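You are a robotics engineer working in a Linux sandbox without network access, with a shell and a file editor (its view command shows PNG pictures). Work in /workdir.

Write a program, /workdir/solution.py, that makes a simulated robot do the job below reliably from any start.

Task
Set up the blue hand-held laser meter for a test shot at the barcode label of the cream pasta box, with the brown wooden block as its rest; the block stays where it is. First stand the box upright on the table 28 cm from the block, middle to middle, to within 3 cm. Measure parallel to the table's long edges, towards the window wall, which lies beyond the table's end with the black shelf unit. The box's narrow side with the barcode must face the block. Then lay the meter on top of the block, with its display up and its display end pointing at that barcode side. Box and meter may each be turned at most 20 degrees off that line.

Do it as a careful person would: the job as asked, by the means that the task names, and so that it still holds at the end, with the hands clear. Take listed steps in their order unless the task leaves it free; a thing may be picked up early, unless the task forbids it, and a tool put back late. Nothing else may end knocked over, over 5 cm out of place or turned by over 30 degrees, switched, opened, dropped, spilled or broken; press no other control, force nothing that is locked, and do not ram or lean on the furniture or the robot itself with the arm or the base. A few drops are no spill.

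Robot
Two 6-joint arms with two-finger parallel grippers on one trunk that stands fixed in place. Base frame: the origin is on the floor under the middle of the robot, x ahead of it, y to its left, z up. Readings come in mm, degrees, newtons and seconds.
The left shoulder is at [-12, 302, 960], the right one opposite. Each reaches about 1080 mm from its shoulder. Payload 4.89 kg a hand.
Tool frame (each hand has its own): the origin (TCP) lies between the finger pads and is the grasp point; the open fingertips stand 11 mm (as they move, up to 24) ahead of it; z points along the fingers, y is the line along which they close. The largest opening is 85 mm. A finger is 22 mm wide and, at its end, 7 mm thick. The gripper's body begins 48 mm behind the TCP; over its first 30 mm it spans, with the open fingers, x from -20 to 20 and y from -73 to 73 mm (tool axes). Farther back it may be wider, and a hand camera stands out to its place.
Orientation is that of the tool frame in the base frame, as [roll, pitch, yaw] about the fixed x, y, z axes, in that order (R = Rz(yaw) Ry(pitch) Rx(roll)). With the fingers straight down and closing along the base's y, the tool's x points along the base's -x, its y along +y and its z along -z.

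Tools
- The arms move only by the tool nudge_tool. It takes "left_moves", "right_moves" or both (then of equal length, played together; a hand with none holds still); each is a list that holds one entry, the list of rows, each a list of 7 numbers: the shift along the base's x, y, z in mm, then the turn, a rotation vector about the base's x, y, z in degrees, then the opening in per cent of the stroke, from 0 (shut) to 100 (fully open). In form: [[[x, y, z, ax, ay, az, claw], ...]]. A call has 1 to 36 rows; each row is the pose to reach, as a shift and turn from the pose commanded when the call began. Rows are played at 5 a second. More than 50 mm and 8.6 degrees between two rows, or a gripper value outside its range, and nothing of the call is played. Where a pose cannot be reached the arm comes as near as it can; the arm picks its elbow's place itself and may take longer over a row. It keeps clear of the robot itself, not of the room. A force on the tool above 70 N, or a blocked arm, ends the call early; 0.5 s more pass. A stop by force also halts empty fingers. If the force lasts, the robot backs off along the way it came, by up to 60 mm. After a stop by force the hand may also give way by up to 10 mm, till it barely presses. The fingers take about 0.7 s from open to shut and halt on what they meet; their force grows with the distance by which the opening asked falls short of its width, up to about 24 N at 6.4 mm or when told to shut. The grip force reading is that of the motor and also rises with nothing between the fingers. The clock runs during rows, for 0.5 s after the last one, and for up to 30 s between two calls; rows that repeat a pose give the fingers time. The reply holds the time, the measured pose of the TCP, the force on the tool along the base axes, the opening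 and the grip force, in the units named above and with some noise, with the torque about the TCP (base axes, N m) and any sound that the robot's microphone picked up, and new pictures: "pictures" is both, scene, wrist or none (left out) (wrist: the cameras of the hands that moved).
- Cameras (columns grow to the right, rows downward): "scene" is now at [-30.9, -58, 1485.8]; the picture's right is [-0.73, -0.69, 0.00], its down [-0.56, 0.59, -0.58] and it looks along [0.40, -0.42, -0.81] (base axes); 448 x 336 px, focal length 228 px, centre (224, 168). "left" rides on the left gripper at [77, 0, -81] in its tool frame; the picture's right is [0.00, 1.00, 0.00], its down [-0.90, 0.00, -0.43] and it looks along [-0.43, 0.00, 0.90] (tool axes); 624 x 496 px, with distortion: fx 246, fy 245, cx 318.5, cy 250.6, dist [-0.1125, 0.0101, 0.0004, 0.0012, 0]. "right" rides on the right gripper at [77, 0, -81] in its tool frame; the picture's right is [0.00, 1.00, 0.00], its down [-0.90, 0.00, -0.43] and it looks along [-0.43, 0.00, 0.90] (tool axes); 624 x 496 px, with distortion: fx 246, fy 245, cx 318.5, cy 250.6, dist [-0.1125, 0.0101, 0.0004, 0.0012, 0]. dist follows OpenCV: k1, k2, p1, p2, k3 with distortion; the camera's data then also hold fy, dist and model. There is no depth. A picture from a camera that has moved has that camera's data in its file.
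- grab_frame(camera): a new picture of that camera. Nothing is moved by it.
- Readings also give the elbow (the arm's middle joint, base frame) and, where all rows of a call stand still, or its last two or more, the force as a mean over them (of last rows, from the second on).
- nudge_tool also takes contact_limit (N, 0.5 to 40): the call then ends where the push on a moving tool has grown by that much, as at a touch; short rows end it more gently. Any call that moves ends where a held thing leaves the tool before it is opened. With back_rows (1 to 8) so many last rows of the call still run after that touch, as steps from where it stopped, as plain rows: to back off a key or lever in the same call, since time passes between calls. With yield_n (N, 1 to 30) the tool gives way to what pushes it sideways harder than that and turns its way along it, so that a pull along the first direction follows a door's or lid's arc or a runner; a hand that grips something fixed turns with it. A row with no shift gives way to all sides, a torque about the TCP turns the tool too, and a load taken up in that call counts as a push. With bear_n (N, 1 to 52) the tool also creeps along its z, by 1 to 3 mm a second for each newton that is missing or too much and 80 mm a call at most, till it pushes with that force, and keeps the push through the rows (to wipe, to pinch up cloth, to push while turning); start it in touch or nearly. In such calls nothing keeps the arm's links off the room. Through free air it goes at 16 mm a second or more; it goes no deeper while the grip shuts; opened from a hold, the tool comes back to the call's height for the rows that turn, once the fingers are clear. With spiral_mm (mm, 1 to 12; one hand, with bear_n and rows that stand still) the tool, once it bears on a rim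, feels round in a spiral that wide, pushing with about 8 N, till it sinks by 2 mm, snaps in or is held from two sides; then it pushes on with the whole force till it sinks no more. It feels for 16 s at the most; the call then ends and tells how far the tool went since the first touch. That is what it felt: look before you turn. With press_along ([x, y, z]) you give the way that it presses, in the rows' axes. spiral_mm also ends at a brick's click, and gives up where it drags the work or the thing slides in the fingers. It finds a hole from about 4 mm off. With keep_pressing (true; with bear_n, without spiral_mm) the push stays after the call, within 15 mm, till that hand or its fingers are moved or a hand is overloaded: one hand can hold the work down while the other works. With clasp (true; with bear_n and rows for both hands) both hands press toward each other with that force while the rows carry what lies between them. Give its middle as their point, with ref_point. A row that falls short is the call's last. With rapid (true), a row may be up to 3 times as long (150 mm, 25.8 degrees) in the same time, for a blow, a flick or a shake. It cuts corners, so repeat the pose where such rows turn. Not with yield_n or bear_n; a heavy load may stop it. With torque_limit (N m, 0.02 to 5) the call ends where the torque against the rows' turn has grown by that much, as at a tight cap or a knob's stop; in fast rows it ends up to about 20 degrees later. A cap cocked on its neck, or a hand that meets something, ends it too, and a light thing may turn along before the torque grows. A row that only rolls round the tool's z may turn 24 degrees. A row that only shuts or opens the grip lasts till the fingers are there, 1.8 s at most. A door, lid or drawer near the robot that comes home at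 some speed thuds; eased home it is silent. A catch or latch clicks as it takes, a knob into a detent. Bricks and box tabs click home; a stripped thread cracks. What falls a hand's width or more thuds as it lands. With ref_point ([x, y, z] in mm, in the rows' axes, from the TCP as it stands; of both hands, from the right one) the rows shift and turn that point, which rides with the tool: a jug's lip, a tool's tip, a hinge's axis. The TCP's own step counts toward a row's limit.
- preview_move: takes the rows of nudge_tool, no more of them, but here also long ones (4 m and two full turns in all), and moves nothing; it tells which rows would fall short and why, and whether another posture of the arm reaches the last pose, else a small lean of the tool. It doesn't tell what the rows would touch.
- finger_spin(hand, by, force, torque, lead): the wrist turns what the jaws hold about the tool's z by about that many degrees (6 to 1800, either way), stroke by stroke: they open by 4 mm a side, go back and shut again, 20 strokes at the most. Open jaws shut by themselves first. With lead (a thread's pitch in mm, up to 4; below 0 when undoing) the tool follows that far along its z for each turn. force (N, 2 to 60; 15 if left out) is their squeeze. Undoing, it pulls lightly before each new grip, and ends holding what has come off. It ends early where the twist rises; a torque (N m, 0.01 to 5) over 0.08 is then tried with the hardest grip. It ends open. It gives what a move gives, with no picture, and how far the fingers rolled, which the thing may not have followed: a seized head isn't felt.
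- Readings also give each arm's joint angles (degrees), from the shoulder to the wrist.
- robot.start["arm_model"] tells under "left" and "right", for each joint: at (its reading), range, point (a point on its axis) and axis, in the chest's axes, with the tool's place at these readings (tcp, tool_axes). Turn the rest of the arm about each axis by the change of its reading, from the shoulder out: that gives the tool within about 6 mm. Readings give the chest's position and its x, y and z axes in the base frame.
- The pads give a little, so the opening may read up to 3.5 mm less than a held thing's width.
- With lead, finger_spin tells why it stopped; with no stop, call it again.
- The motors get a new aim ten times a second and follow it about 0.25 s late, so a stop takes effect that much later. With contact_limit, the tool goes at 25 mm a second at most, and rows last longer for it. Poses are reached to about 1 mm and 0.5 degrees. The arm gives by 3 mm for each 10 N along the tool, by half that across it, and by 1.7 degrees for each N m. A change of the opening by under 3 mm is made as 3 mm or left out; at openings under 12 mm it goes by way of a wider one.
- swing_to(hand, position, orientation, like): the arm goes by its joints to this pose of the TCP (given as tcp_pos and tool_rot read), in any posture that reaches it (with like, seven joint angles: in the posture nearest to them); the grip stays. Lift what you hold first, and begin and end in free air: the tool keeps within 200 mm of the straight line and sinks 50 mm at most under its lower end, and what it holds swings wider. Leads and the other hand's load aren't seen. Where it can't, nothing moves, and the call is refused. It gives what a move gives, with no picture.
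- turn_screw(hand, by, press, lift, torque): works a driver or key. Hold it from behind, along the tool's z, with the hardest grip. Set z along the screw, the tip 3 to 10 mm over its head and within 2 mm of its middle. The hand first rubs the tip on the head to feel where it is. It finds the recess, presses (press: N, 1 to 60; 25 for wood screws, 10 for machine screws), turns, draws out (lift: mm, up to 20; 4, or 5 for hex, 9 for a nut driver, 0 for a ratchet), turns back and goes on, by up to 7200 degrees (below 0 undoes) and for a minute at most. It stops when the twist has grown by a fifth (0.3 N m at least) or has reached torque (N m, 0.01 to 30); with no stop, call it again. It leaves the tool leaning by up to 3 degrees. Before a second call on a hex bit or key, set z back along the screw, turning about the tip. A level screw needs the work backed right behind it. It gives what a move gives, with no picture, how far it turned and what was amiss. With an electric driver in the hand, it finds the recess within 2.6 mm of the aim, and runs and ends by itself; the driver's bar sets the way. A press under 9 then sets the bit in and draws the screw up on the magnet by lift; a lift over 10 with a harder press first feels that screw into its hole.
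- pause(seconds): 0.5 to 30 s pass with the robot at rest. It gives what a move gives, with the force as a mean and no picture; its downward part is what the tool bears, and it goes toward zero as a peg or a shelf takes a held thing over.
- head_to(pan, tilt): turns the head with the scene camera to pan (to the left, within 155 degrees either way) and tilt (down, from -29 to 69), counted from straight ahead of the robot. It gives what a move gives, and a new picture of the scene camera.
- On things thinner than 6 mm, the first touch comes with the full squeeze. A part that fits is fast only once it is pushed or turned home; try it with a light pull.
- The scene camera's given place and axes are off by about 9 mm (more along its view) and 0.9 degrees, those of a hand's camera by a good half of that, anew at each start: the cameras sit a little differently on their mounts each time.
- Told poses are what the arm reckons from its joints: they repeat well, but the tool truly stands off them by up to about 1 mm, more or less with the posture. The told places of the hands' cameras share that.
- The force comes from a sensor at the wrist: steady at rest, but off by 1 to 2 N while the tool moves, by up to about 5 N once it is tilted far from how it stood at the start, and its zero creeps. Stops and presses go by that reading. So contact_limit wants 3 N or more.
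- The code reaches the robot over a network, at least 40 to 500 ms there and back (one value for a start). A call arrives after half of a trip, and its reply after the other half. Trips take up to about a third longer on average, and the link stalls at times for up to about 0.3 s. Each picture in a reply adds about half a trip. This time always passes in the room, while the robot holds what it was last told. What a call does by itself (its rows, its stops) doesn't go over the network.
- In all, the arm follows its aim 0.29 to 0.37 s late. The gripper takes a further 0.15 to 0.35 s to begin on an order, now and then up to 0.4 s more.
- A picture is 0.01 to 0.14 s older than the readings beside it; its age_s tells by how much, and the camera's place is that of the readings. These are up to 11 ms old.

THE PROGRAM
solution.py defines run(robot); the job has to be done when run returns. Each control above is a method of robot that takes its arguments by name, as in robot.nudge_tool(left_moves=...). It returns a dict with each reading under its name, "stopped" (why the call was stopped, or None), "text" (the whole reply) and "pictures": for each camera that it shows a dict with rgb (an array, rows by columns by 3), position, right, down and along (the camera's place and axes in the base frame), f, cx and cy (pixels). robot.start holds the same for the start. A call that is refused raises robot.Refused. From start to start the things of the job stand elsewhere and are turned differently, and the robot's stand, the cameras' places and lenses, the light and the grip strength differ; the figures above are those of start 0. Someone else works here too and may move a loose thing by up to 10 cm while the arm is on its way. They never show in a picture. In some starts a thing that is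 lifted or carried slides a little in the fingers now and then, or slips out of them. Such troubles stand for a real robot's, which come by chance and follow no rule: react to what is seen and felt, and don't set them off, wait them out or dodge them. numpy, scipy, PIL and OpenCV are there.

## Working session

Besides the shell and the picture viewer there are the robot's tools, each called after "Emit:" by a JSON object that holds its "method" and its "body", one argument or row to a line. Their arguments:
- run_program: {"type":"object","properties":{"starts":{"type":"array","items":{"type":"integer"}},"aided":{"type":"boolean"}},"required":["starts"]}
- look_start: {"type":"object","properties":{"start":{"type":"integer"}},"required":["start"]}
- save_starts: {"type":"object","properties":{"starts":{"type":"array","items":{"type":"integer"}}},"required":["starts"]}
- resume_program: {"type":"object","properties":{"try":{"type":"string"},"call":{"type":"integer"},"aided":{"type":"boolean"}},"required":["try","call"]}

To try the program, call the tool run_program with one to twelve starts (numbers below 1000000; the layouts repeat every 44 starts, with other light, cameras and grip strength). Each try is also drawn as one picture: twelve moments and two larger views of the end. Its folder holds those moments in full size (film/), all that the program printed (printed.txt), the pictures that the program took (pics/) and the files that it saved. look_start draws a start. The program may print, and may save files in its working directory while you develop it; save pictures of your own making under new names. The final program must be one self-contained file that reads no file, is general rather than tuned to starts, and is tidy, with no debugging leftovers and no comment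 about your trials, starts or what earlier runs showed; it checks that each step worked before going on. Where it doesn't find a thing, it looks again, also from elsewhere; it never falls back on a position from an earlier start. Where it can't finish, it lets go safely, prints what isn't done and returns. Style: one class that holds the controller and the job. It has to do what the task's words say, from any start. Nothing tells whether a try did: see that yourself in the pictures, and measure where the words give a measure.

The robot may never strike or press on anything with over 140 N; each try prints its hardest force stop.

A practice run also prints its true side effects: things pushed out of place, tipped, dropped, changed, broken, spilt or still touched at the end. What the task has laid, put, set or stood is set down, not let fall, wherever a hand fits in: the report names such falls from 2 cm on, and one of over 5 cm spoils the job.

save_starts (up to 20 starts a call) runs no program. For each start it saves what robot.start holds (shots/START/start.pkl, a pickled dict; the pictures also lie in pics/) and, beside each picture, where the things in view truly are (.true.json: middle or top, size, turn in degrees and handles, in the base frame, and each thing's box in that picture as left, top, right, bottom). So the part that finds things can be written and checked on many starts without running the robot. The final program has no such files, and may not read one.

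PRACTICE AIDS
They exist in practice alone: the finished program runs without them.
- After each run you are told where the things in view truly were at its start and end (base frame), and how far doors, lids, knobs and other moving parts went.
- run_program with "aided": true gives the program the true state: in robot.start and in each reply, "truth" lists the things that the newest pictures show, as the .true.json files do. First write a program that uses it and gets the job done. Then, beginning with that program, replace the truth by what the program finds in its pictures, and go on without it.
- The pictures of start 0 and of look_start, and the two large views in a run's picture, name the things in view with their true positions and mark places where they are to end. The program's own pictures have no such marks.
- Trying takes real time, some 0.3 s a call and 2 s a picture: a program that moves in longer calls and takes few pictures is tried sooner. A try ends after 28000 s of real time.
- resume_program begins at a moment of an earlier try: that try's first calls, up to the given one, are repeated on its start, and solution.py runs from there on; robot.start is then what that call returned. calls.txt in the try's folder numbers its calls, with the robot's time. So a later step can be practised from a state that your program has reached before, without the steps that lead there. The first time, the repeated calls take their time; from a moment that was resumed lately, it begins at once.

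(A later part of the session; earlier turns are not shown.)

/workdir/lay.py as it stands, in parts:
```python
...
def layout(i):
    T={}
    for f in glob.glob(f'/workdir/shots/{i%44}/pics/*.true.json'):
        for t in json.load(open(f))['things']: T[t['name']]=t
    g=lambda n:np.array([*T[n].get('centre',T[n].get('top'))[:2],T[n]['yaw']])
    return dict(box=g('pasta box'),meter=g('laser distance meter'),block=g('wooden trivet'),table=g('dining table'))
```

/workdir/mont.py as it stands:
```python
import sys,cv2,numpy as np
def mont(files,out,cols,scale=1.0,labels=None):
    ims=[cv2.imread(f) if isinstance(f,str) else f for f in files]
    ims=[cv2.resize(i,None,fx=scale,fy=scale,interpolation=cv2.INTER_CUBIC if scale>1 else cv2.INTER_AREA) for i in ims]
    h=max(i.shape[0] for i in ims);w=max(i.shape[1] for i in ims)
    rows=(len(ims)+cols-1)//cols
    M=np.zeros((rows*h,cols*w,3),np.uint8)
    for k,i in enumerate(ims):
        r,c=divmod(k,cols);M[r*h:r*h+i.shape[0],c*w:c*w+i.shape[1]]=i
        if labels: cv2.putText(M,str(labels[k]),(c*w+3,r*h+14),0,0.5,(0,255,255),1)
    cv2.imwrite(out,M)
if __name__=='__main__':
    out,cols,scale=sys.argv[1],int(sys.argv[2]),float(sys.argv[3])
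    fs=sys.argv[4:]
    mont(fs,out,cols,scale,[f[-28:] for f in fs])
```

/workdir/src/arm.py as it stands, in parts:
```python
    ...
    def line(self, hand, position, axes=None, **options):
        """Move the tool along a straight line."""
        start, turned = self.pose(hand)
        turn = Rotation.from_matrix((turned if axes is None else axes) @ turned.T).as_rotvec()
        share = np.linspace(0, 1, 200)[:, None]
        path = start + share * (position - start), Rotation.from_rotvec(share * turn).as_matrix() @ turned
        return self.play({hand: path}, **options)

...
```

```bash
cd /workdir; cat runs/008_start8/log.txt | cut -c1-220; cat > util.py <<'E'
import pickle,glob,numpy as np,cv2
def load(run):
    return pickle.load(open(glob.glob(f'/workdir/runs/{run}')[0]+'/data.pkl','rb'))
def project(p,X):
    d=X-p['position'];z=d@p['along'];zz=np.maximum(z,1e-3);x=d@p['right']/zz;y=d@p['down']/zz
    k1,k2,p1,p2,k3=p.get('dist',np.zeros(5));r=x*x+y*y;g=1+r*(k1+r*(k2+r*k3))
    u=x*g+2*p1*x*y+p2*(r+2*x*x);v=y*g+p1*(r+2*y*y)+2*p2*x*y
    uv=np.stack([p['cx']+p['f']*u,p['cy']+p.get('fy',p['f'])*v],-1)
    uv[(z<1)|(r>5)]=-999
    return uv
def rect(p,o,a,b,w,h):
    g=o+np.arange(w)[None,:,None]*np.array(a)+np.arange(h)[:,None,None]*np.array(b)
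    uv=project(p,g).astype(np.float32)
    return cv2.remap(p['rgb'],uv[...,0],uv[...,1],cv2.INTER_LINEAR)
E
python3 - <<'E'
import sys;sys.path.insert(0,'/workdir')
from util import *
from mont import mont
D=load('007_start0')['data']
ims=[]
for k,z in ((0,0),(3,0),(7,0),(7,800)):
    im=rect(D[k]['picture'],np.array([1200,1000,z]),[0,-2.5,0],[-2.5,0,0],450,560)
    im=(255*(im/255)**0.55).astype(np.uint8)[...,::-1].copy()
    for y in range(0,1000,100): cv2.line(im,(int((1000-y)/2.5),0),(int((1000-y)/2.5),560),(0,255,0),1);cv2.putText(im,str(y),(int((1000-y)/2.5),30),0,0.4,(0,255,255))
    ims.append(im)
mont(ims,'/workdir/v/a.png',4,1)
E
```

```text
True
True
True
True
plan box ('right', [180.0, 55.0, -37.0, 157.0, 85.0, 2.2], [1054.0, -165.0, 145.0], np.float64(6.9), True)
  33.2 hover True     right  [664.8, -329.7, 988.5] [-1.85, -0.14, 1.57] [-0.15, -0.03, -0.14] 85.0 0.0
  36.0 near True      right  [683.2, -292.7, 959.3] [-1.49, -0.04, 1.55] [-0.13, -0.03, -0.12] 85.0 0.2
  40.7 down True      right  [705.5, -244.6, 921.8] [-1.67, -0.08, 1.5] [-0.12, -0.05, -0.12] 85.0 0.0
  44.4 shut           right  [705.4, -245.0, 921.9] [-1.94, -0.38, 1.8] [-0.46, 0.07, -0.14] 55.0 42.3
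  47.1 lift True      right  [706.3, -245.2, 939.3] [-2.16, -0.14, -4.52] [-0.23, -0.03, -0.18] 55.0 42.4
   held box [722.0, -211.0, 877.0] -115.0 0 [ 706.3 -245.2  939.3]
  53.6 carry True     right  [851.0, -197.2, 940.1] [-1.25, -1.75, -2.97] [0.01, 0.39, 0.17] 55.0 42.9
   held box [887.0, -187.0, 878.0] -165.0 0 [ 851.  -197.2  940.1]
  60.2 carry True     right  [1024.1, -143.8, 939.5] [-0.67, -2.44, -3.47] [0.38, 0.32, 0.24] 55.0 42.7
   held box [1054.0, -165.0, 878.0] 145.0 0 [1024.1 -143.8  939.5]
  63.2 lower False    right stopped in row 8 (right hand): the force on the tool changed by as much as was asked; the commanded pose now l [1023.7, -144.0, 921.5] None [0.37, 0.13, 0.27] 55.0 42.4
  66.3 open           right  [1023.7, -144.1, 921.5] [-0.96, -2.42, 1.71] [0.3, 0.14, 0.27] 85.0 0.1
  69.1 back True      right  [979.8, -112.7, 958.7] [-0.05, -3.09, 1.52] [0.28, 0.15, 0.26] 85.0 0.1
   now box [1054. -165.  145.] wanted [1053.98989873 -164.98989873  145.        ]
plan meter ('left', [0.0, 0.0, 0.0, 27.0, 85.0, 0.0], [856.0, 33.0, -45.0], np.float64(0.9), True)
  82.5 hover True     left  [332.2, 81.3, 921.4] [0.43, 0.2, 0.03] [-0.09, 0.1, -0.01] 85.0 0.1
  85.5 near True      left  [331.7, 80.7, 832.3] [0.35, -0.04, 0.15] [-0.03, 0.08, -0.01] 85.0 0.0
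  89.0 down True      left  [332.1, 81.0, 792.0] [0.44, -0.2, 0.02] [0.04, 0.08, -0.01] 85.0 0.0
  92.8 shut           left  [332.1, 81.0, 792.3] [0.34, -0.13, 0.34] [0.02, 0.05, -0.01] 48.0 44.0
  95.6 lift True      left  [332.1, 81.4, 810.2] [-0.64, -0.44, -1.57] [0.02, -0.07, -0.02] 48.0 43.2
   held meter [331.0, 81.0, 796.0] -171.0 0 [332.1  81.4 810.2]
 104.1 carry True     left  [593.4, 56.7, 810.0] [-0.63, -0.21, -1.19] [0.01, -0.07, -0.01] 48.0 43.1
   held meter [593.0, 56.0, 796.0] -107.0 1 [593.4  56.7 810. ]
 112.7 carry True     left  [855.5, 33.5, 845.0] [-0.21, -0.49, -0.95] [0.04, -0.03, 0.0] 48.0 43.8
   held meter [856.0, 33.0, 831.0] -45.0 0 [855.5  33.5 845. ]
 115.7 lower False    left stopped in row 7 (left hand): the force on the tool changed by as much as was asked; the commanded pose now li [856.7, 32.5, 827.1] None [0.03, -0.1, 0.0] 48.0 43.3
 118.8 open           left  [856.7, 32.5, 827.2] [-0.27, -0.49, -0.07] [0.1, -0.02, -0.01] 85.0 0.2
 121.2 back True      left  [856.1, 32.3, 867.4] [0.34, -0.32, -0.25] [0.09, 0.08, -0.03] 85.0 0.1
   now meter [857.  32. -45.] wanted [856.  33. -45.]
True
RESULT box [ 0. -0. 10.] meter [ 1. -1.  0.] {'box': 765.0, 'meter': 800.0, 'block': 765.0}
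```

View /workdir/v/a.png

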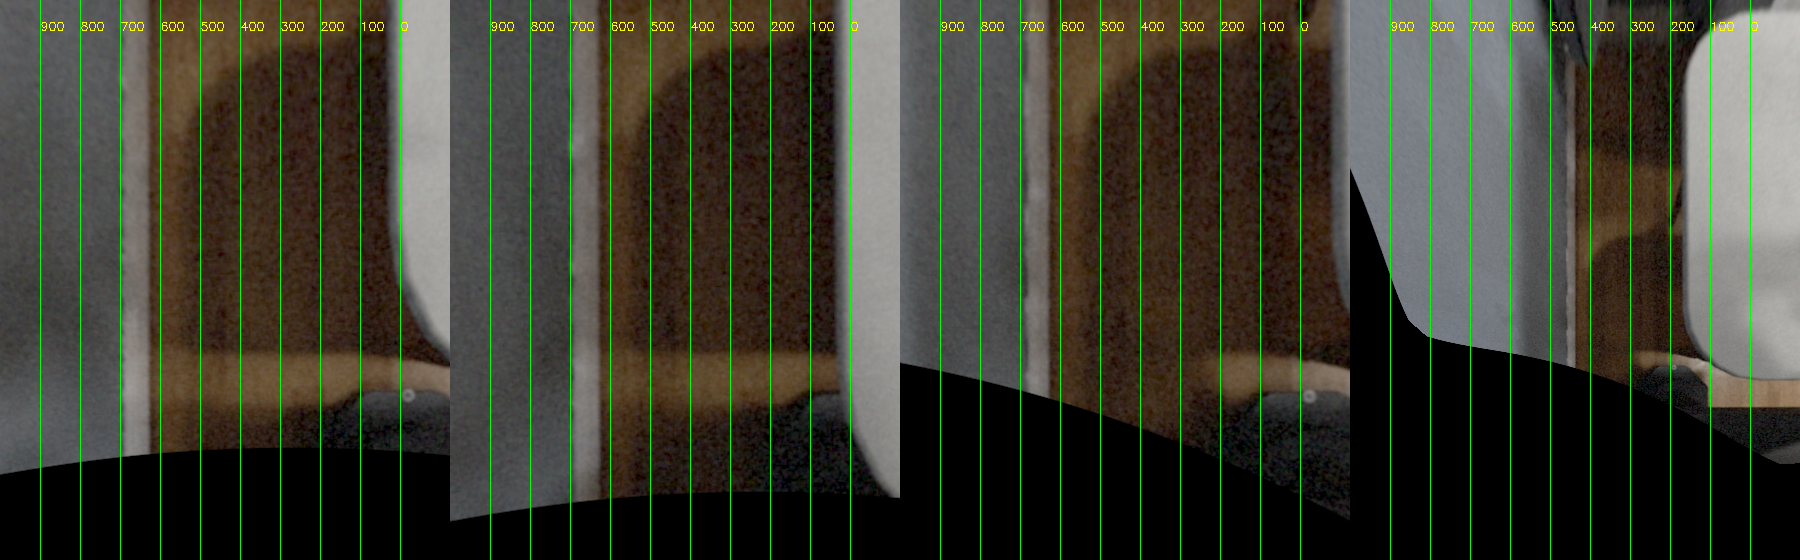

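Emit:
{"method": "run_program", "body": {
  "starts": [0,1,3,11,13,18,19,30,33,25],
  "aided": true
}}

```text
start 0: the program ran to its end; ended at 96 s after 51 calls; force stops 0; side effects: none; picture: runs/009_start0/film.png
truly, at the start (base frame, mm): pasta box middle [306.0, -889.0, 860.0], turned -160.0 degrees; dining table top [750.0, -720.0, 765.0], turned 90.0 degrees; laser distance meter middle [398.0, -575.0, 778.0], turned -82.0 degrees; wooden trivet middle [603.0, -292.0, 782.0], turned 90.0 degrees; distance meter measure button middle [396.0, -563.0, 794.0], slid to -0.0 (shut 0.0, open 3.0)
truly, at the end (base frame, mm): pasta box middle [586.0, -568.0, 860.0], turned 90.0 degrees; dining table top [750.0, -720.0, 765.0], turned 90.0 degrees; laser distance meter middle [603.0, -292.0, 813.0], turned -90.0 degrees; wooden trivet middle [603.0, -292.0, 782.0], turned 90.0 degrees; distance meter clear button middle [603.0, -254.0, 829.0], slid to -0.0 (shut 0.0, open 3.0); distance meter measure button middle [603.0, -280.0, 829.0], slid to -0.0 (shut 0.0, open 3.0)
truly, parts that move: distance meter measure button slides from 0 (shut) to 3 (open) mm: -0 at the start, -0 to -0 on the way, -0 at the end; distance meter clear button slides from 0 (shut) to 3 (open) mm: -0 at the start, -0 to -0 on the way, -0 at the end

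start 1: the program ran to its end; ended at 107 s after 54 calls; force stops 0; side effects: none; picture: runs/009_start1/film.png
truly, at the start (base frame, mm): pasta box middle [660.0, -242.0, 860.0], turned -115.0 degrees; dining table top [1075.0, -14.0, 765.0], turned 135.0 degrees; laser distance meter middle [448.0, 117.0, 778.0], turned 32.0 degrees; wooden trivet middle [585.0, -70.0, 782.0], turned 135.0 degrees; distance meter measure button middle [438.0, 111.0, 794.0], slid to -0.0 (shut 0.0, open 3.0); distance meter clear button middle [416.0, 97.0, 794.0], slid to -0.0 (shut 0.0, open 3.0)
truly, at the end (base frame, mm): pasta box middle [784.0, -268.0, 860.0], turned 135.0 degrees; dining table top [1075.0, -14.0, 765.0], turned 135.0 degrees; laser distance meter middle [586.0, -69.0, 813.0], turned -45.0 degrees; wooden trivet middle [585.0, -70.0, 782.0], turned 135.0 degrees; distance meter clear button middle [559.0, -42.0, 829.0], slid to -0.0 (shut 0.0, open 3.0); distance meter measure button middle [577.0, -61.0, 829.0], slid to -0.0 (shut 0.0, open 3.0)
truly, parts that move: distance meter measure button slides from 0 (shut) to 3 (open) mm: -0 at the start, -0 to -0 on the way, -0 at the end; distance meter clear button slides from 0 (shut) to 3 (open) mm: -0 at the start, -0 to -0 on the way, -0 at the end

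start 3: the program ran to its end; ended at 101 s after 53 calls; force stops 0; side effects: none; picture: runs/009_start3/film.png
truly, at the start (base frame, mm): pasta box middle [904.0, -289.0, 860.0], turned -115.0 degrees; dining table top [1075.0, -14.0, 765.0], turned 135.0 degrees; laser distance meter middle [518.0, -62.0, 778.0], turned -103.0 degrees; wooden trivet middle [711.0, 199.0, 782.0], turned 135.0 degrees; distance meter clear button middle [526.0, -25.0, 794.0], slid to -0.0 (shut 0.0, open 3.0); distance meter measure button middle [520.0, -51.0, 794.0], slid to -0.0 (shut 0.0, open 3.0)
truly, at the end (base frame, mm): pasta box middle [910.0, 1.0, 860.0], turned 135.0 degrees; dining table top [1075.0, -14.0, 765.0], turned 135.0 degrees; laser distance meter middle [711.0, 199.0, 813.0], turned -45.0 degrees; wooden trivet middle [711.0, 199.0, 782.0], turned 135.0 degrees; distance meter clear button middle [684.0, 226.0, 829.0], slid to -0.0 (shut 0.0, open 3.0); distance meter measure button middle [702.0, 208.0, 829.0], slid to -0.0 (shut 0.0, open 3.0)
truly, parts that move: distance meter clear button slides from 0 (shut) to 3 (open) mm: -0 at the start, -0 to -0 on the way, -0 at the end; distance meter measure button slides from 0 (shut) to 3 (open) mm: -0 at the start, -0 to -0 on the way, -0 at the end

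start 11: the program ran to its end; ended at 171 s after 82 calls; force stops 0; side effects: none; picture: runs/009_start11/film.png
truly, at the start (base frame, mm): pasta box middle [605.0, 8.0, 860.0], turned -115.0 degrees; dining table top [1075.0, -14.0, 765.0], turned 135.0 degrees; laser distance meter middle [308.0, 258.0, 778.0], turned -156.0 degrees; wooden trivet middle [732.0, 308.0, 782.0], turned 135.0 degrees; distance meter clear button middle [342.0, 274.0, 794.0], slid to -0.0 (shut 0.0, open 3.0); distance meter measure button middle [319.0, 263.0, 794.0], slid to -0.0 (shut 0.0, open 3.0)
truly, at the end (base frame, mm): pasta box middle [916.0, 118.0, 860.0], turned 138.0 degrees; dining table top [1075.0, -14.0, 765.0], turned 135.0 degrees; laser distance meter middle [731.0, 308.0, 813.0], turned -45.0 degrees; wooden trivet middle [732.0, 308.0, 782.0], turned 135.0 degrees; distance meter clear button middle [704.0, 335.0, 829.0], slid to -0.0 (shut 0.0, open 3.0); distance meter measure button middle [723.0, 317.0, 829.0], slid to -0.0 (shut 0.0, open 3.0)
truly, parts that move: distance meter clear button slides from 0 (shut) to 3 (open) mm: -0 at the start, -0 to -0 on the way, -0 at the end; distance meter measure button slides from 0 (shut) to 3 (open) mm: -0 at the start, -0 to -0 on the way, -0 at the end

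start 13: the program crashed; ended at 68 s after 36 calls; force stops 0; side effects: none; picture: runs/009_start13/film.png
truly, at the start (base frame, mm): pasta box middle [406.0, -131.0, 860.0], turned -160.0 degrees; dining table top [700.0, -220.0, 765.0], turned 90.0 degrees; laser distance meter middle [343.0, 289.0, 778.0], turned -170.0 degrees; wooden trivet middle [534.0, -18.0, 782.0], turned 90.0 degrees; lid middle [550.0, -486.0, 1036.0], turned 101.0 degrees; vegetable oil bottle middle [550.0, -486.0, 905.0], turned 101.0 degrees; wine glass middle [788.0, -467.0, 852.0], turned 93.0 degrees; distance meter clear button middle [380.0, 296.0, 794.0], slid to -0.0 (shut 0.0, open 3.0); lid middle [550.0, -574.0, 1060.0], turned 109.0 degrees; distance meter measure button middle [355.0, 291.0, 794.0], slid to -0.0 (shut 0.0, open 3.0); tumbler middle [855.0, -340.0, 813.0], turned 96.0 degrees; tumbler middle [861.0, -249.0, 813.0], turned 96.0 degrees; elderflower bottle middle [550.0, -574.0, 918.0], turned 109.0 degrees; tumbler middle [858.0, -156.0, 813.0], turned 92.0 degrees; wine glass middle [872.0, -467.0, 852.0], turned 94.0 degrees; wine glass middle [788.0, -549.0, 852.0], turned 92.0 degrees
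truly, at the end (base frame, mm): pasta box middle [533.0, -300.0, 860.0], turned 90.0 degrees; dining table top [700.0, -220.0, 765.0], turned 90.0 degrees; laser distance meter middle [355.0, 352.0, 778.0], turned -170.0 degrees; wooden trivet middle [534.0, -18.0, 782.0], turned 90.0 degrees; distance meter measure button middle [367.0, 354.0, 794.0], slid to -0.0 (shut 0.0, open 3.0); distance meter clear button middle [392.0, 358.0, 794.0], slid to -0.0 (shut 0.0, open 3.0)
truly, parts that move: distance meter clear button slides from 0 (shut) to 3 (open) mm: -0 at the start, -0 to -0 on the way, -0 at the end; distance meter measure button slides from 0 (shut) to 3 (open) mm: -0 at the start, -0 to -0 on the way, -0 at the end
Traceback (most recent call last):
  File "solution.py", line 505, in run
    job.run()
    ~~~~~~~^^
  File "solution.py", line 492, in run
    hand = self.shift("meter", self.meter_goals, TABLE_Z + 35)
  File "solution.py", line 447, in shift
    self.look(hand, tag="near " + name)
    ~~~~~~~~~^^^^^^^^^^^^^^^^^^^^^^^^^^
  File "solution.py", line 422, in look
    self.truth(reply)
    ~~~~~~~~~~^^^^^^^
  File "solution.py", line 409, in truth
    print("   MOVED", n, self.places[n], new, "t", reply["time_s"])
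                                                   ~~~~~^^^^^^^^^^
KeyError: 'time_s'

start 18: the program ran to its end; ended at 93 s after 52 calls; force stops 0; side effects: none; picture: runs/009_start18/film.png
truly, at the start (base frame, mm): pasta box middle [456.0, 74.0, 860.0], turned -115.0 degrees; dining table top [1075.0, -14.0, 765.0], turned 135.0 degrees; laser distance meter middle [397.0, 334.0, 778.0], turned -49.0 degrees; wooden trivet middle [444.0, 412.0, 782.0], turned 135.0 degrees; distance meter clear button middle [373.0, 362.0, 794.0], slid to -0.0 (shut 0.0, open 3.0); distance meter measure button middle [390.0, 343.0, 794.0], slid to -0.0 (shut 0.0, open 3.0)
truly, at the end (base frame, mm): pasta box middle [642.0, 214.0, 860.0], turned 135.0 degrees; dining table top [1075.0, -14.0, 765.0], turned 135.0 degrees; laser distance meter middle [444.0, 411.0, 813.0], turned -45.0 degrees; wooden trivet middle [444.0, 412.0, 782.0], turned 135.0 degrees; distance meter measure button middle [436.0, 420.0, 829.0], slid to -0.0 (shut 0.0, open 3.0)
truly, parts that move: distance meter clear button slides from 0 (shut) to 3 (open) mm: -0 at the start, -0 to -0 on the way, -0 at the end; distance meter measure button slides from 0 (shut) to 3 (open) mm: -0 at the start, -0 to -0 on the way, -0 at the end

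start 19: the program ran to its end; ended at 113 s after 52 calls; force stops 0; side effects: none; picture: runs/009_start19/film.png
truly, at the start (base frame, mm): pasta box middle [846.0, 44.0, 860.0], turned -115.0 degrees; dining table top [1075.0, -14.0, 765.0], turned 135.0 degrees; laser distance meter middle [431.0, 152.0, 778.0], turned 22.0 degrees; wooden trivet middle [765.0, 233.0, 782.0], turned 135.0 degrees; distance meter measure button middle [420.0, 147.0, 794.0], slid to -0.0 (shut 0.0, open 3.0); distance meter clear button middle [395.0, 138.0, 794.0], slid to -0.0 (shut 0.0, open 3.0)
truly, at the end (base frame, mm): pasta box middle [957.0, 36.0, 860.0], turned 140.0 degrees; dining table top [1075.0, -14.0, 765.0], turned 135.0 degrees; laser distance meter middle [765.0, 233.0, 813.0], turned -45.0 degrees; wooden trivet middle [765.0, 233.0, 782.0], turned 135.0 degrees; distance meter measure button middle [757.0, 241.0, 829.0], slid to -0.0 (shut 0.0, open 3.0)
truly, parts that move: distance meter measure button slides from 0 (shut) to 3 (open) mm: -0 at the start, -0 to -0 on the way, -0 at the end; distance meter clear button slides from 0 (shut) to 3 (open) mm: -0 at the start, -0 to -0 on the way, -0 at the end

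start 30: the program ran to its end; ended at 100 s after 51 calls; force stops 0; side effects: none; picture: runs/009_start30/film.png
truly, at the start (base frame, mm): pasta box middle [379.0, -112.0, 860.0], turned -160.0 degrees; dining table top [750.0, -170.0, 765.0], turned 90.0 degrees; laser distance meter middle [480.0, 232.0, 778.0], turned -58.0 degrees; wooden trivet middle [651.0, 8.0, 782.0], turned 90.0 degrees; lid middle [600.0, -436.0, 1036.0], turned 101.0 degrees; vegetable oil bottle middle [600.0, -436.0, 905.0], turned 101.0 degrees; lid middle [600.0, -524.0, 1060.0], turned 109.0 degrees; elderflower bottle middle [600.0, -524.0, 918.0], turned 109.0 degrees; wine glass middle [838.0, -416.0, 852.0], turned 93.0 degrees; lid middle [600.0, -612.0, 996.0], turned 85.0 degrees; wine glass middle [838.0, -499.0, 852.0], turned 92.0 degrees; condiment bottle middle [600.0, -612.0, 885.0], turned 85.0 degrees; distance meter measure button middle [474.0, 242.0, 794.0], slid to -0.0 (shut 0.0, open 3.0); distance meter clear button middle [460.0, 265.0, 794.0], slid to -0.0 (shut 0.0, open 3.0); wine glass middle [922.0, -417.0, 852.0], turned 94.0 degrees; bottle tray middle [600.0, -570.0, 775.0], turned 90.0 degrees
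truly, at the end (base frame, mm): pasta box middle [651.0, -272.0, 860.0], turned 90.0 degrees; dining table top [750.0, -170.0, 765.0], turned 90.0 degrees; laser distance meter middle [651.0, 8.0, 813.0], turned -90.0 degrees; wooden trivet middle [651.0, 8.0, 782.0], turned 90.0 degrees; lid middle [600.0, -436.0, 1036.0], turned 101.0 degrees; lid middle [600.0, -524.0, 1060.0], turned 109.0 degrees; distance meter measure button middle [651.0, 20.0, 829.0], slid to -0.0 (shut 0.0, open 3.0); vegetable oil bottle middle [600.0, -436.0, 905.0], turned 101.0 degrees; lid middle [600.0, -612.0, 996.0], turned 85.0 degrees
truly, parts that move: distance meter measure button slides from 0 (shut) to 3 (open) mm: -0 at the start, -0 to -0 on the way, -0 at the end; distance meter clear button slides from 0 (shut) to 3 (open) mm: -0 at the start, -0 to -0 on the way, -0 at the end

start 33: the program ran to its end; ended at 190 s after 115 calls; force stops 0; side effects: none; picture: runs/009_start33/film.png
truly, at the start (base frame, mm): pasta box middle [760.0, -206.0, 860.0], turned -115.0 degrees; dining table top [1075.0, -14.0, 765.0], turned 135.0 degrees; laser distance meter middle [542.0, -62.0, 778.0], turned -162.0 degrees; wooden trivet middle [776.0, 223.0, 782.0], turned 135.0 degrees; distance meter measure button middle [553.0, -58.0, 794.0], slid to -0.0 (shut 0.0, open 3.0); distance meter clear button middle [578.0, -50.0, 794.0], slid to -0.0 (shut 0.0, open 3.0)
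truly, at the end (base frame, mm): pasta box middle [972.0, 30.0, 860.0], turned 135.0 degrees; laser distance meter middle [777.0, 224.0, 813.0], turned -44.0 degrees; wooden trivet middle [776.0, 223.0, 782.0], turned 135.0 degrees; distance meter clear button middle [750.0, 250.0, 829.0], slid to -0.0 (shut 0.0, open 3.0); distance meter measure button middle [768.0, 232.0, 829.0], slid to -0.0 (shut 0.0, open 3.0)
truly, parts that move: distance meter measure button slides from 0 (shut) to 3 (open) mm: -0 at the start, -0 to -0 on the way, -0 at the end; distance meter clear button slides from 0 (shut) to 3 (open) mm: -0 at the start, -0 to -0 on the way, -0 at the end

start 25: the program crashed; ended at 61 s after 36 calls; force stops 0; side effects: none; picture: runs/009_start25/film.png
truly, at the start (base frame, mm): pasta box middle [466.0, -431.0, 860.0], turned -160.0 degrees; dining table top [750.0, -720.0, 765.0], turned 90.0 degrees; laser distance meter middle [466.0, -191.0, 778.0], turned 31.0 degrees; wooden trivet middle [749.0, -239.0, 782.0], turned 90.0 degrees; distance meter measure button middle [456.0, -197.0, 794.0], slid to -0.0 (shut 0.0, open 3.0); distance meter clear button middle [433.0, -210.0, 794.0], slid to -0.0 (shut 0.0, open 3.0); lid middle [600.0, -986.0, 1036.0], turned 101.0 degrees
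truly, at the end (base frame, mm): pasta box middle [748.0, -520.0, 860.0], turned 90.0 degrees; dining table top [750.0, -720.0, 765.0], turned 90.0 degrees; laser distance meter middle [559.0, -170.0, 778.0], turned 31.0 degrees; wooden trivet middle [749.0, -239.0, 782.0], turned 90.0 degrees; distance meter clear button middle [526.0, -189.0, 794.0], slid to -0.0 (shut 0.0, open 3.0); distance meter measure button middle [549.0, -176.0, 794.0], slid to -0.0 (shut 0.0, open 3.0)
truly, parts that move: distance meter measure button slides from 0 (shut) to 3 (open) mm: -0 at the start, -0 to -0 on the way, -0 at the end; distance meter clear button slides from 0 (shut) to 3 (open) mm: -0 at the start, -0 to -0 on the way, -0 at the end
Traceback (most recent call last):
  File "solution.py", line 505, in run
    job.run()
    ~~~~~~~^^
  File "solution.py", line 492, in run
    hand = self.shift("meter", self.meter_goals, TABLE_Z + 35)
  File "solution.py", line 447, in shift
    self.look(hand, tag="near " + name)
    ~~~~~~~~~^^^^^^^^^^^^^^^^^^^^^^^^^^
  File "solution.py", line 422, in look
    self.truth(reply)
    ~~~~~~~~~~^^^^^^^
  File "solution.py", line 409, in truth
    print("   MOVED", n, self.places[n], new, "t", reply["time_s"])
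                                                   ~~~~~^^^^^^^^^^
KeyError: 'time_s'
```

```bash
cd /workdir; sed -i 's/, "t", reply\["time_s"\])/, "t", self.reply["time_s"])/' src/aided.py; for s in 0 11 33; do echo == $s; sed 's/stopped in row/row/; s/the force on the tool changed by as much as was asked; the commanded pose now li*/touch/' runs/009_start$s/log.txt | grep -v "^True\|hover\|near \|back \|open " | cut -c1-200 | head -$([ $s = 0 ] && echo 11 || echo 42); done; tail -n2 runs/009_start13/log.txt runs/009_start25/log.txt | cut -c1-150
```

```text
== 0
plan box ('right', [180.0, 0.0, 0.0, 161.0, 85.0, 0.0], [603.0, -572.0, 90.0], np.float64(0.7), True)
  32.0 down True      right  [305.6, -889.2, 925.8] [-0.4, -0.17, 0.42] [0.01, -0.03, 0.04] 85.1 0.1
  35.2 shut           right  [305.7, -889.4, 926.0] [-0.53, -0.37, 0.79] [0.06, -0.3, -0.01] 55.1 23.6
  37.9 lift True      right  [305.9, -889.2, 944.0] [-0.21, -0.15, -5.27] [0.05, -0.01, -0.01] 55.1 23.6
   held box [306.0, -889.0, 878.0] -160.0 0 [ 305.9 -889.2  944. ]
  45.1 carry True     right  [479.4, -754.7, 945.9] [-5.16, -0.72, 8.01] [-0.03, 0.12, 0.03] 56.1 23.2
   held box [474.0, -752.0, 860.0] 147.0 1 [ 479.4 -754.7  945.9]
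  51.3 carry True     right  [604.0, -571.9, 941.2] [-1.93, -1.66, 0.89] [0.04, 0.05, 0.08] 56.4 22.1
   held box [596.0, -568.0, 863.0] 91.0 7 [ 604.  -571.9  941.2]
  52.8 lower False    right row 3 (right hand): touch [603.8, -571.8, 941.4] None [0.04, -0.1, -0.02] 56.1 21.4
   now box [ 586. -568.   90.] wanted [ 603. -572.   90.]
== 11
plan box ('left', [180.0, 20.0, 0.0, 168.0, 85.0, 1.4], [930.0, 110.0, 135.0], np.float64(1.9), True)
  40.4 down True      left  [605.8, 7.5, 933.2] [-0.34, -0.24, -0.13] [0.09, -0.07, -0.02] 85.0 0.0
  44.1 shut           left  [605.4, 7.5, 933.3] [-0.92, -0.02, -0.09] [0.05, -0.13, -0.05] 55.4 20.6
  46.8 lift True      left  [605.8, 7.6, 951.0] [-0.66, -0.31, -6.02] [0.11, -0.1, -0.04] 55.4 20.7
   held box [605.0, 7.0, 878.0] -115.0 0 [605.8   7.6 951. ]
  53.6 carry True     left  [767.2, 59.2, 950.8] [0.01, -0.08, -6.35] [0.01, -0.02, 0.02] 55.4 20.6
   held box [766.0, 59.0, 878.0] -170.0 1 [767.2  59.2 950.8]
  60.3 carry True     left  [929.4, 110.1, 954.0] [-3.43, 0.12, 3.79] [-0.15, 0.25, 0.0] 51.9 19.3
   held box [917.0, 119.0, 860.0] 138.0 1 [929.4 110.1 954. ]
  62.3 lower False    left row 3 (left hand): touch [929.1, 109.8, 953.9] None [-0.05, 0.04, -0.01] 51.9 19.4
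   now box [916. 118. 138.] wanted [929.98989873 110.01010127 135.        ]
plan meter ('left', [180.0, -24.0, 0.0, 29.0, 85.0, 1.6], [732.0, 308.0, -45.0], np.float64(3.4), True)
  80.6 down True      left  [307.8, 257.7, 794.1] [0.02, 0.42, 0.43] [-0.05, 0.04, 0.0] 85.0 0.0
  84.8 shut           left  [307.8, 257.8, 794.2] [0.03, 0.36, 0.69] [-0.06, 0.04, -0.01] 48.0 20.7
  87.6 lift True      left  [308.1, 257.9, 812.0] [-0.07, 0.3, -1.21] [-0.05, 0.07, -0.01] 48.0 20.3
   held meter [308.0, 258.0, 796.0] -155.0 0 [308.1 257.9 812. ]
  95.6 carry True     left  [519.5, 282.5, 812.1] [-0.72, -0.16, 3.3] [-0.1, 0.1, -0.03] 48.4 21.1
   held meter [518.0, 278.0, 778.0] -106.0 0 [519.5 282.5 812.1]
  99.1 carry False    left row 11 (left hand): the held thing left the tool; the commanded pose is now the measured one [618.7, 294.4, 846.2] None [-0.14, 0.16, -0.05] 37.1 1.4
   held meter [590.0, 285.0, 778.0] -85.0 0 [618.7 294.4 846.2]
   now meter [590. 285. -85.] wanted [732. 308. -45.]
plan meter ('left', [0.0, 0.0, 0.0, 27.0, 85.0, 0.0], [732.0, 308.0, -45.0], np.float64(0.3), True)
 121.3 down True      left  [590.1, 285.1, 792.3] [-0.08, 0.27, 0.06] [-0.03, 0.0, 0.02] 85.0 0.1
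 125.0 shut           left  [590.1, 285.1, 792.4] [-0.11, 0.34, 0.09] [-0.08, 0.02, 0.04] 48.0 20.7
 127.8 lift False     left row 11 (left hand): the held thing left the tool; the commanded pose is now the measured one [590.0, 284.6, 840.7] [0.04, 0.46, -0.44] [-0.07, 0.03, 0.0] 37.4 0.1
   held meter [588.0, 281.0, 778.0] -77.0 0 [590.  284.6 840.7]
   now meter [588. 281. -77.] wanted [732. 308. -45.]
plan meter ('left', [0.0, 0.0, 0.0, 27.0, 85.0, 0.0], [732.0, 308.0, -45.0], np.float64(0.3), True)
 143.4 down True      left  [588.6, 280.7, 791.5] [-0.14, 0.08, -0.3] [0.02, -0.07, 0.01] 85.0 0.1
 147.2 shut           left  [588.6, 280.6, 791.7] [-0.4, 0.33, -0.16] [-0.08, -0.09, 0.01] 48.0 20.5
 150.4 lift True      left  [588.2, 280.7, 829.6] [-0.35, 0.27, -1.84] [-0.03, -0.04, -0.02] 48.0 19.8
   held meter [588.0, 281.0, 816.0] -77.0 0 [588.2 280.7 829.6]
 154.3 carry True     left  [660.0, 294.9, 845.3] [-0.28, -0.14, -1.57] [-0.01, -0.03, 0.01] 48.0 20.3
   held meter [660.0, 296.0, 831.0] -62.0 0 [660.  294.9 845.3]
 158.3 carry True     left  [732.1, 307.6, 845.2] [-0.37, 0.29, -1.41] [-0.09, -0.09, -0.01] 48.0 20.7
   held meter [731.0, 308.0, 824.0] -45.0 1 [732.1 307.6 845.2]
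 160.8 lower False    left row 6 (left hand): touch [732.0, 307.7, 834.7] None [-0.06, 0.03, 0.0] 48.0 20.7
   now meter [731. 308. -45.] wanted [732. 308. -45.]
RESULT box [-14.   8.   3.] meter [-1.  0.  0.] {'box': 765.0, 'meter': 800.0, 'block': 765.0}
== 33
plan box ('right', [180.0, 0.0, 0.0, 161.0, 85.0, 0.0], [807.0, -150.0, 180.0], np.float64(6.0), False)
  32.1 down True      right  [759.8, -206.2, 925.7] [0.18, -0.09, 0.02] [0.01, 0.01, 0.03] 85.3 0.1
  35.0 shut           right  [759.8, -206.4, 925.9] [-0.12, -0.45, 0.6] [0.11, 0.01, 0.06] 54.7 37.8
  37.5 lift True      right  [759.7, -206.4, 942.1] [0.3, -0.26, -4.82] [0.01, 0.02, 0.01] 54.7 37.6
   held box [760.0, -206.0, 862.0] -115.0 0 [ 759.7 -206.4  942.1]
  41.9 carry True     right  [783.3, -177.7, 946.0] [-0.13, -0.4, -5.8] [0.03, -0.05, 0.03] 54.7 38.2
   held box [783.0, -178.0, 866.0] -147.0 1 [ 783.3 -177.7  946. ]
  46.4 carry True     right  [807.4, -151.1, 946.5] [-0.47, -1.56, 1.81] [0.02, -0.05, 0.06] 55.1 38.5
   held box [806.0, -152.0, 860.0] -179.0 0 [ 807.4 -151.1  946.5]
  47.6 lower False    right row 3 (right hand): touch [807.2, -150.9, 946.5] None [0.06, -0.09, 0.0] 55.1 38.1
   now box [ 806. -152. -179.] wanted [ 806.99494937 -150.49494937  180.        ]
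plan box ('left', [180.0, 45.0, -37.0, 164.0, 85.0, 2.0], [974.0, 25.0, 135.0], np.float64(2.1), True)
  67.9 down True      left  [769.3, -152.3, 929.9] [-0.43, 0.76, -1.93] [0.02, -0.23, -0.02] 85.3 0.1
  71.0 shut           left  [769.1, -152.8, 930.2] [-0.18, 0.07, -0.29] [0.0, -0.13, 0.03] 54.7 37.6
  74.1 lift True      left  [768.9, -152.7, 950.2] [-0.6, -0.18, 0.17] [0.07, -0.16, -0.02] 54.7 36.8
   held box [801.0, -152.0, 860.0] -179.0 0 [ 768.9 -152.7  950.2]
  77.8 carry True     left  [853.9, -50.3, 950.4] [-2.12, -2.6, 4.25] [-0.4, -0.02, -0.09] 54.7 36.9
   held box [883.0, -63.0, 860.0] 158.0 1 [853.9 -50.3 950.4]
  81.7 carry True     left  [947.8, 51.0, 950.1] [-1.65, -4.23, 9.5] [-0.53, 0.27, 0.0] 54.7 37.4
   held box [970.0, 29.0, 860.0] 135.0 0 [947.8  51.  950.1]
  82.9 lower False    left row 3 (left hand): touch [948.2, 51.5, 950.2] None [-0.36, 0.02, -0.16] 54.7 37.1
   now box [972.  30. 135.] wanted [973.98989873  25.01010127 135.        ]
plan meter ('left', [0.0, 0.0, 0.0, 27.0, 85.0, 0.0], [776.0, 223.0, -45.0], np.float64(0.7), True)
  99.7 down True      left  [541.3, -61.8, 791.8] [0.37, 0.13, 0.25] [0.0, 0.06, 0.03] 85.3 0.0
 102.8 shut           left  [541.5, -61.7, 792.1] [-0.14, -0.21, 0.45] [0.04, 0.0, -0.01] 47.9 38.4
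 105.3 lift True      left  [541.9, -62.1, 809.9] [0.02, 0.26, -1.29] [-0.05, 0.02, -0.01] 47.9 38.3
   held meter [542.0, -62.0, 796.0] -162.0 0 [541.9 -62.1 809.9]
 108.2 carry False    left row 11 (left hand): the held thing left the tool; the commanded pose is now the measured one [589.0, -4.6, 815.5] None [0.04, 0.05, 0.05] 13.9 35.4
   held meter [586.0, -9.0, 778.0] -136.0 0 [589.   -4.6 815.5]
   now meter [ 580.   -3. -136.] wanted [776. 223. -45.]
plan meter ('left', [0.0, 0.0, 0.0, 27.0, 85.0, 0.0], [776.0, 223.0, -45.0], np.float64(0.5), True)
 120.6 down True      left  [580.3, -3.0, 791.8] [0.03, 0.37, 0.26] [-0.03, 0.02, 0.01] 85.3 0.0
 123.7 shut           left  [580.3, -3.1, 791.9] [0.1, 0.39, 0.45] [-0.06, 0.04, 0.01] 47.9 37.9
 126.2 lift True      left  [580.2, -3.2, 809.3] [0.08, 0.19, -1.44] [-0.01, -0.01, 0.01] 47.9 38.0
   held meter [580.0, -3.0, 796.0] -136.0 0 [580.2  -3.2 809.3]
 129.8 carry False    left row 12 (left hand): the held thing left the tool; the commanded pose is now the measured one [641.0, 67.1, 815.2] None [0.01, -0.12, 0.01] 13.9 38.8
   held meter [640.0, 64.0, 778.0] -109.0 0 [641.   67.1 815.2]
   now meter [ 647.   62. -109.] wanted [776. 223. -45.]
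plan meter ('left', [0.0, 0.0, 0.0, 27.0, 85.0, 0.0], [776.0, 223.0, -45.0], np.float64(0.4), True)
 142.2 down True      left  [646.6, 62.7, 791.8] [-0.11, 0.22, 0.11] [-0.02, -0.03, -0.01] 84.7 0.0
 145.3 shut           left  [646.6, 62.6, 791.9] [-0.13, 0.25, 0.42] [0.06, -0.06, -0.03] 47.9 37.3
 147.8 lift True      left  [646.3, 62.5, 809.5] [0.08, 0.12, -1.31] [-0.01, 0.0, -0.01] 47.9 37.3
==> runs/009_start13/log.txt <==
  65.5 hover True     right  [343.5, 288.7, 922.2] [0.09, 0.13, -0.03] [0.02, 0.04, 0.02] 85.0 0.1
  67.9 near True      right  [342.8, 289.0, 832.0] [-0.12, -0.17, 0.12] [0.08, -0.05, 0.02] 85.0 0.0

==> runs/009_start25/log.txt <==
  59.1 hover True     right  [466.5, -191.4, 921.9] [0.13, -0.1, -0.2] [0.05, 0.02, 0.03] 85.1 0.1
  61.3 near True      right  [465.9, -191.0, 831.5] [0.08, -0.13, -0.2] [0.07, -0.04, 0.03] 85.1 0.1
```

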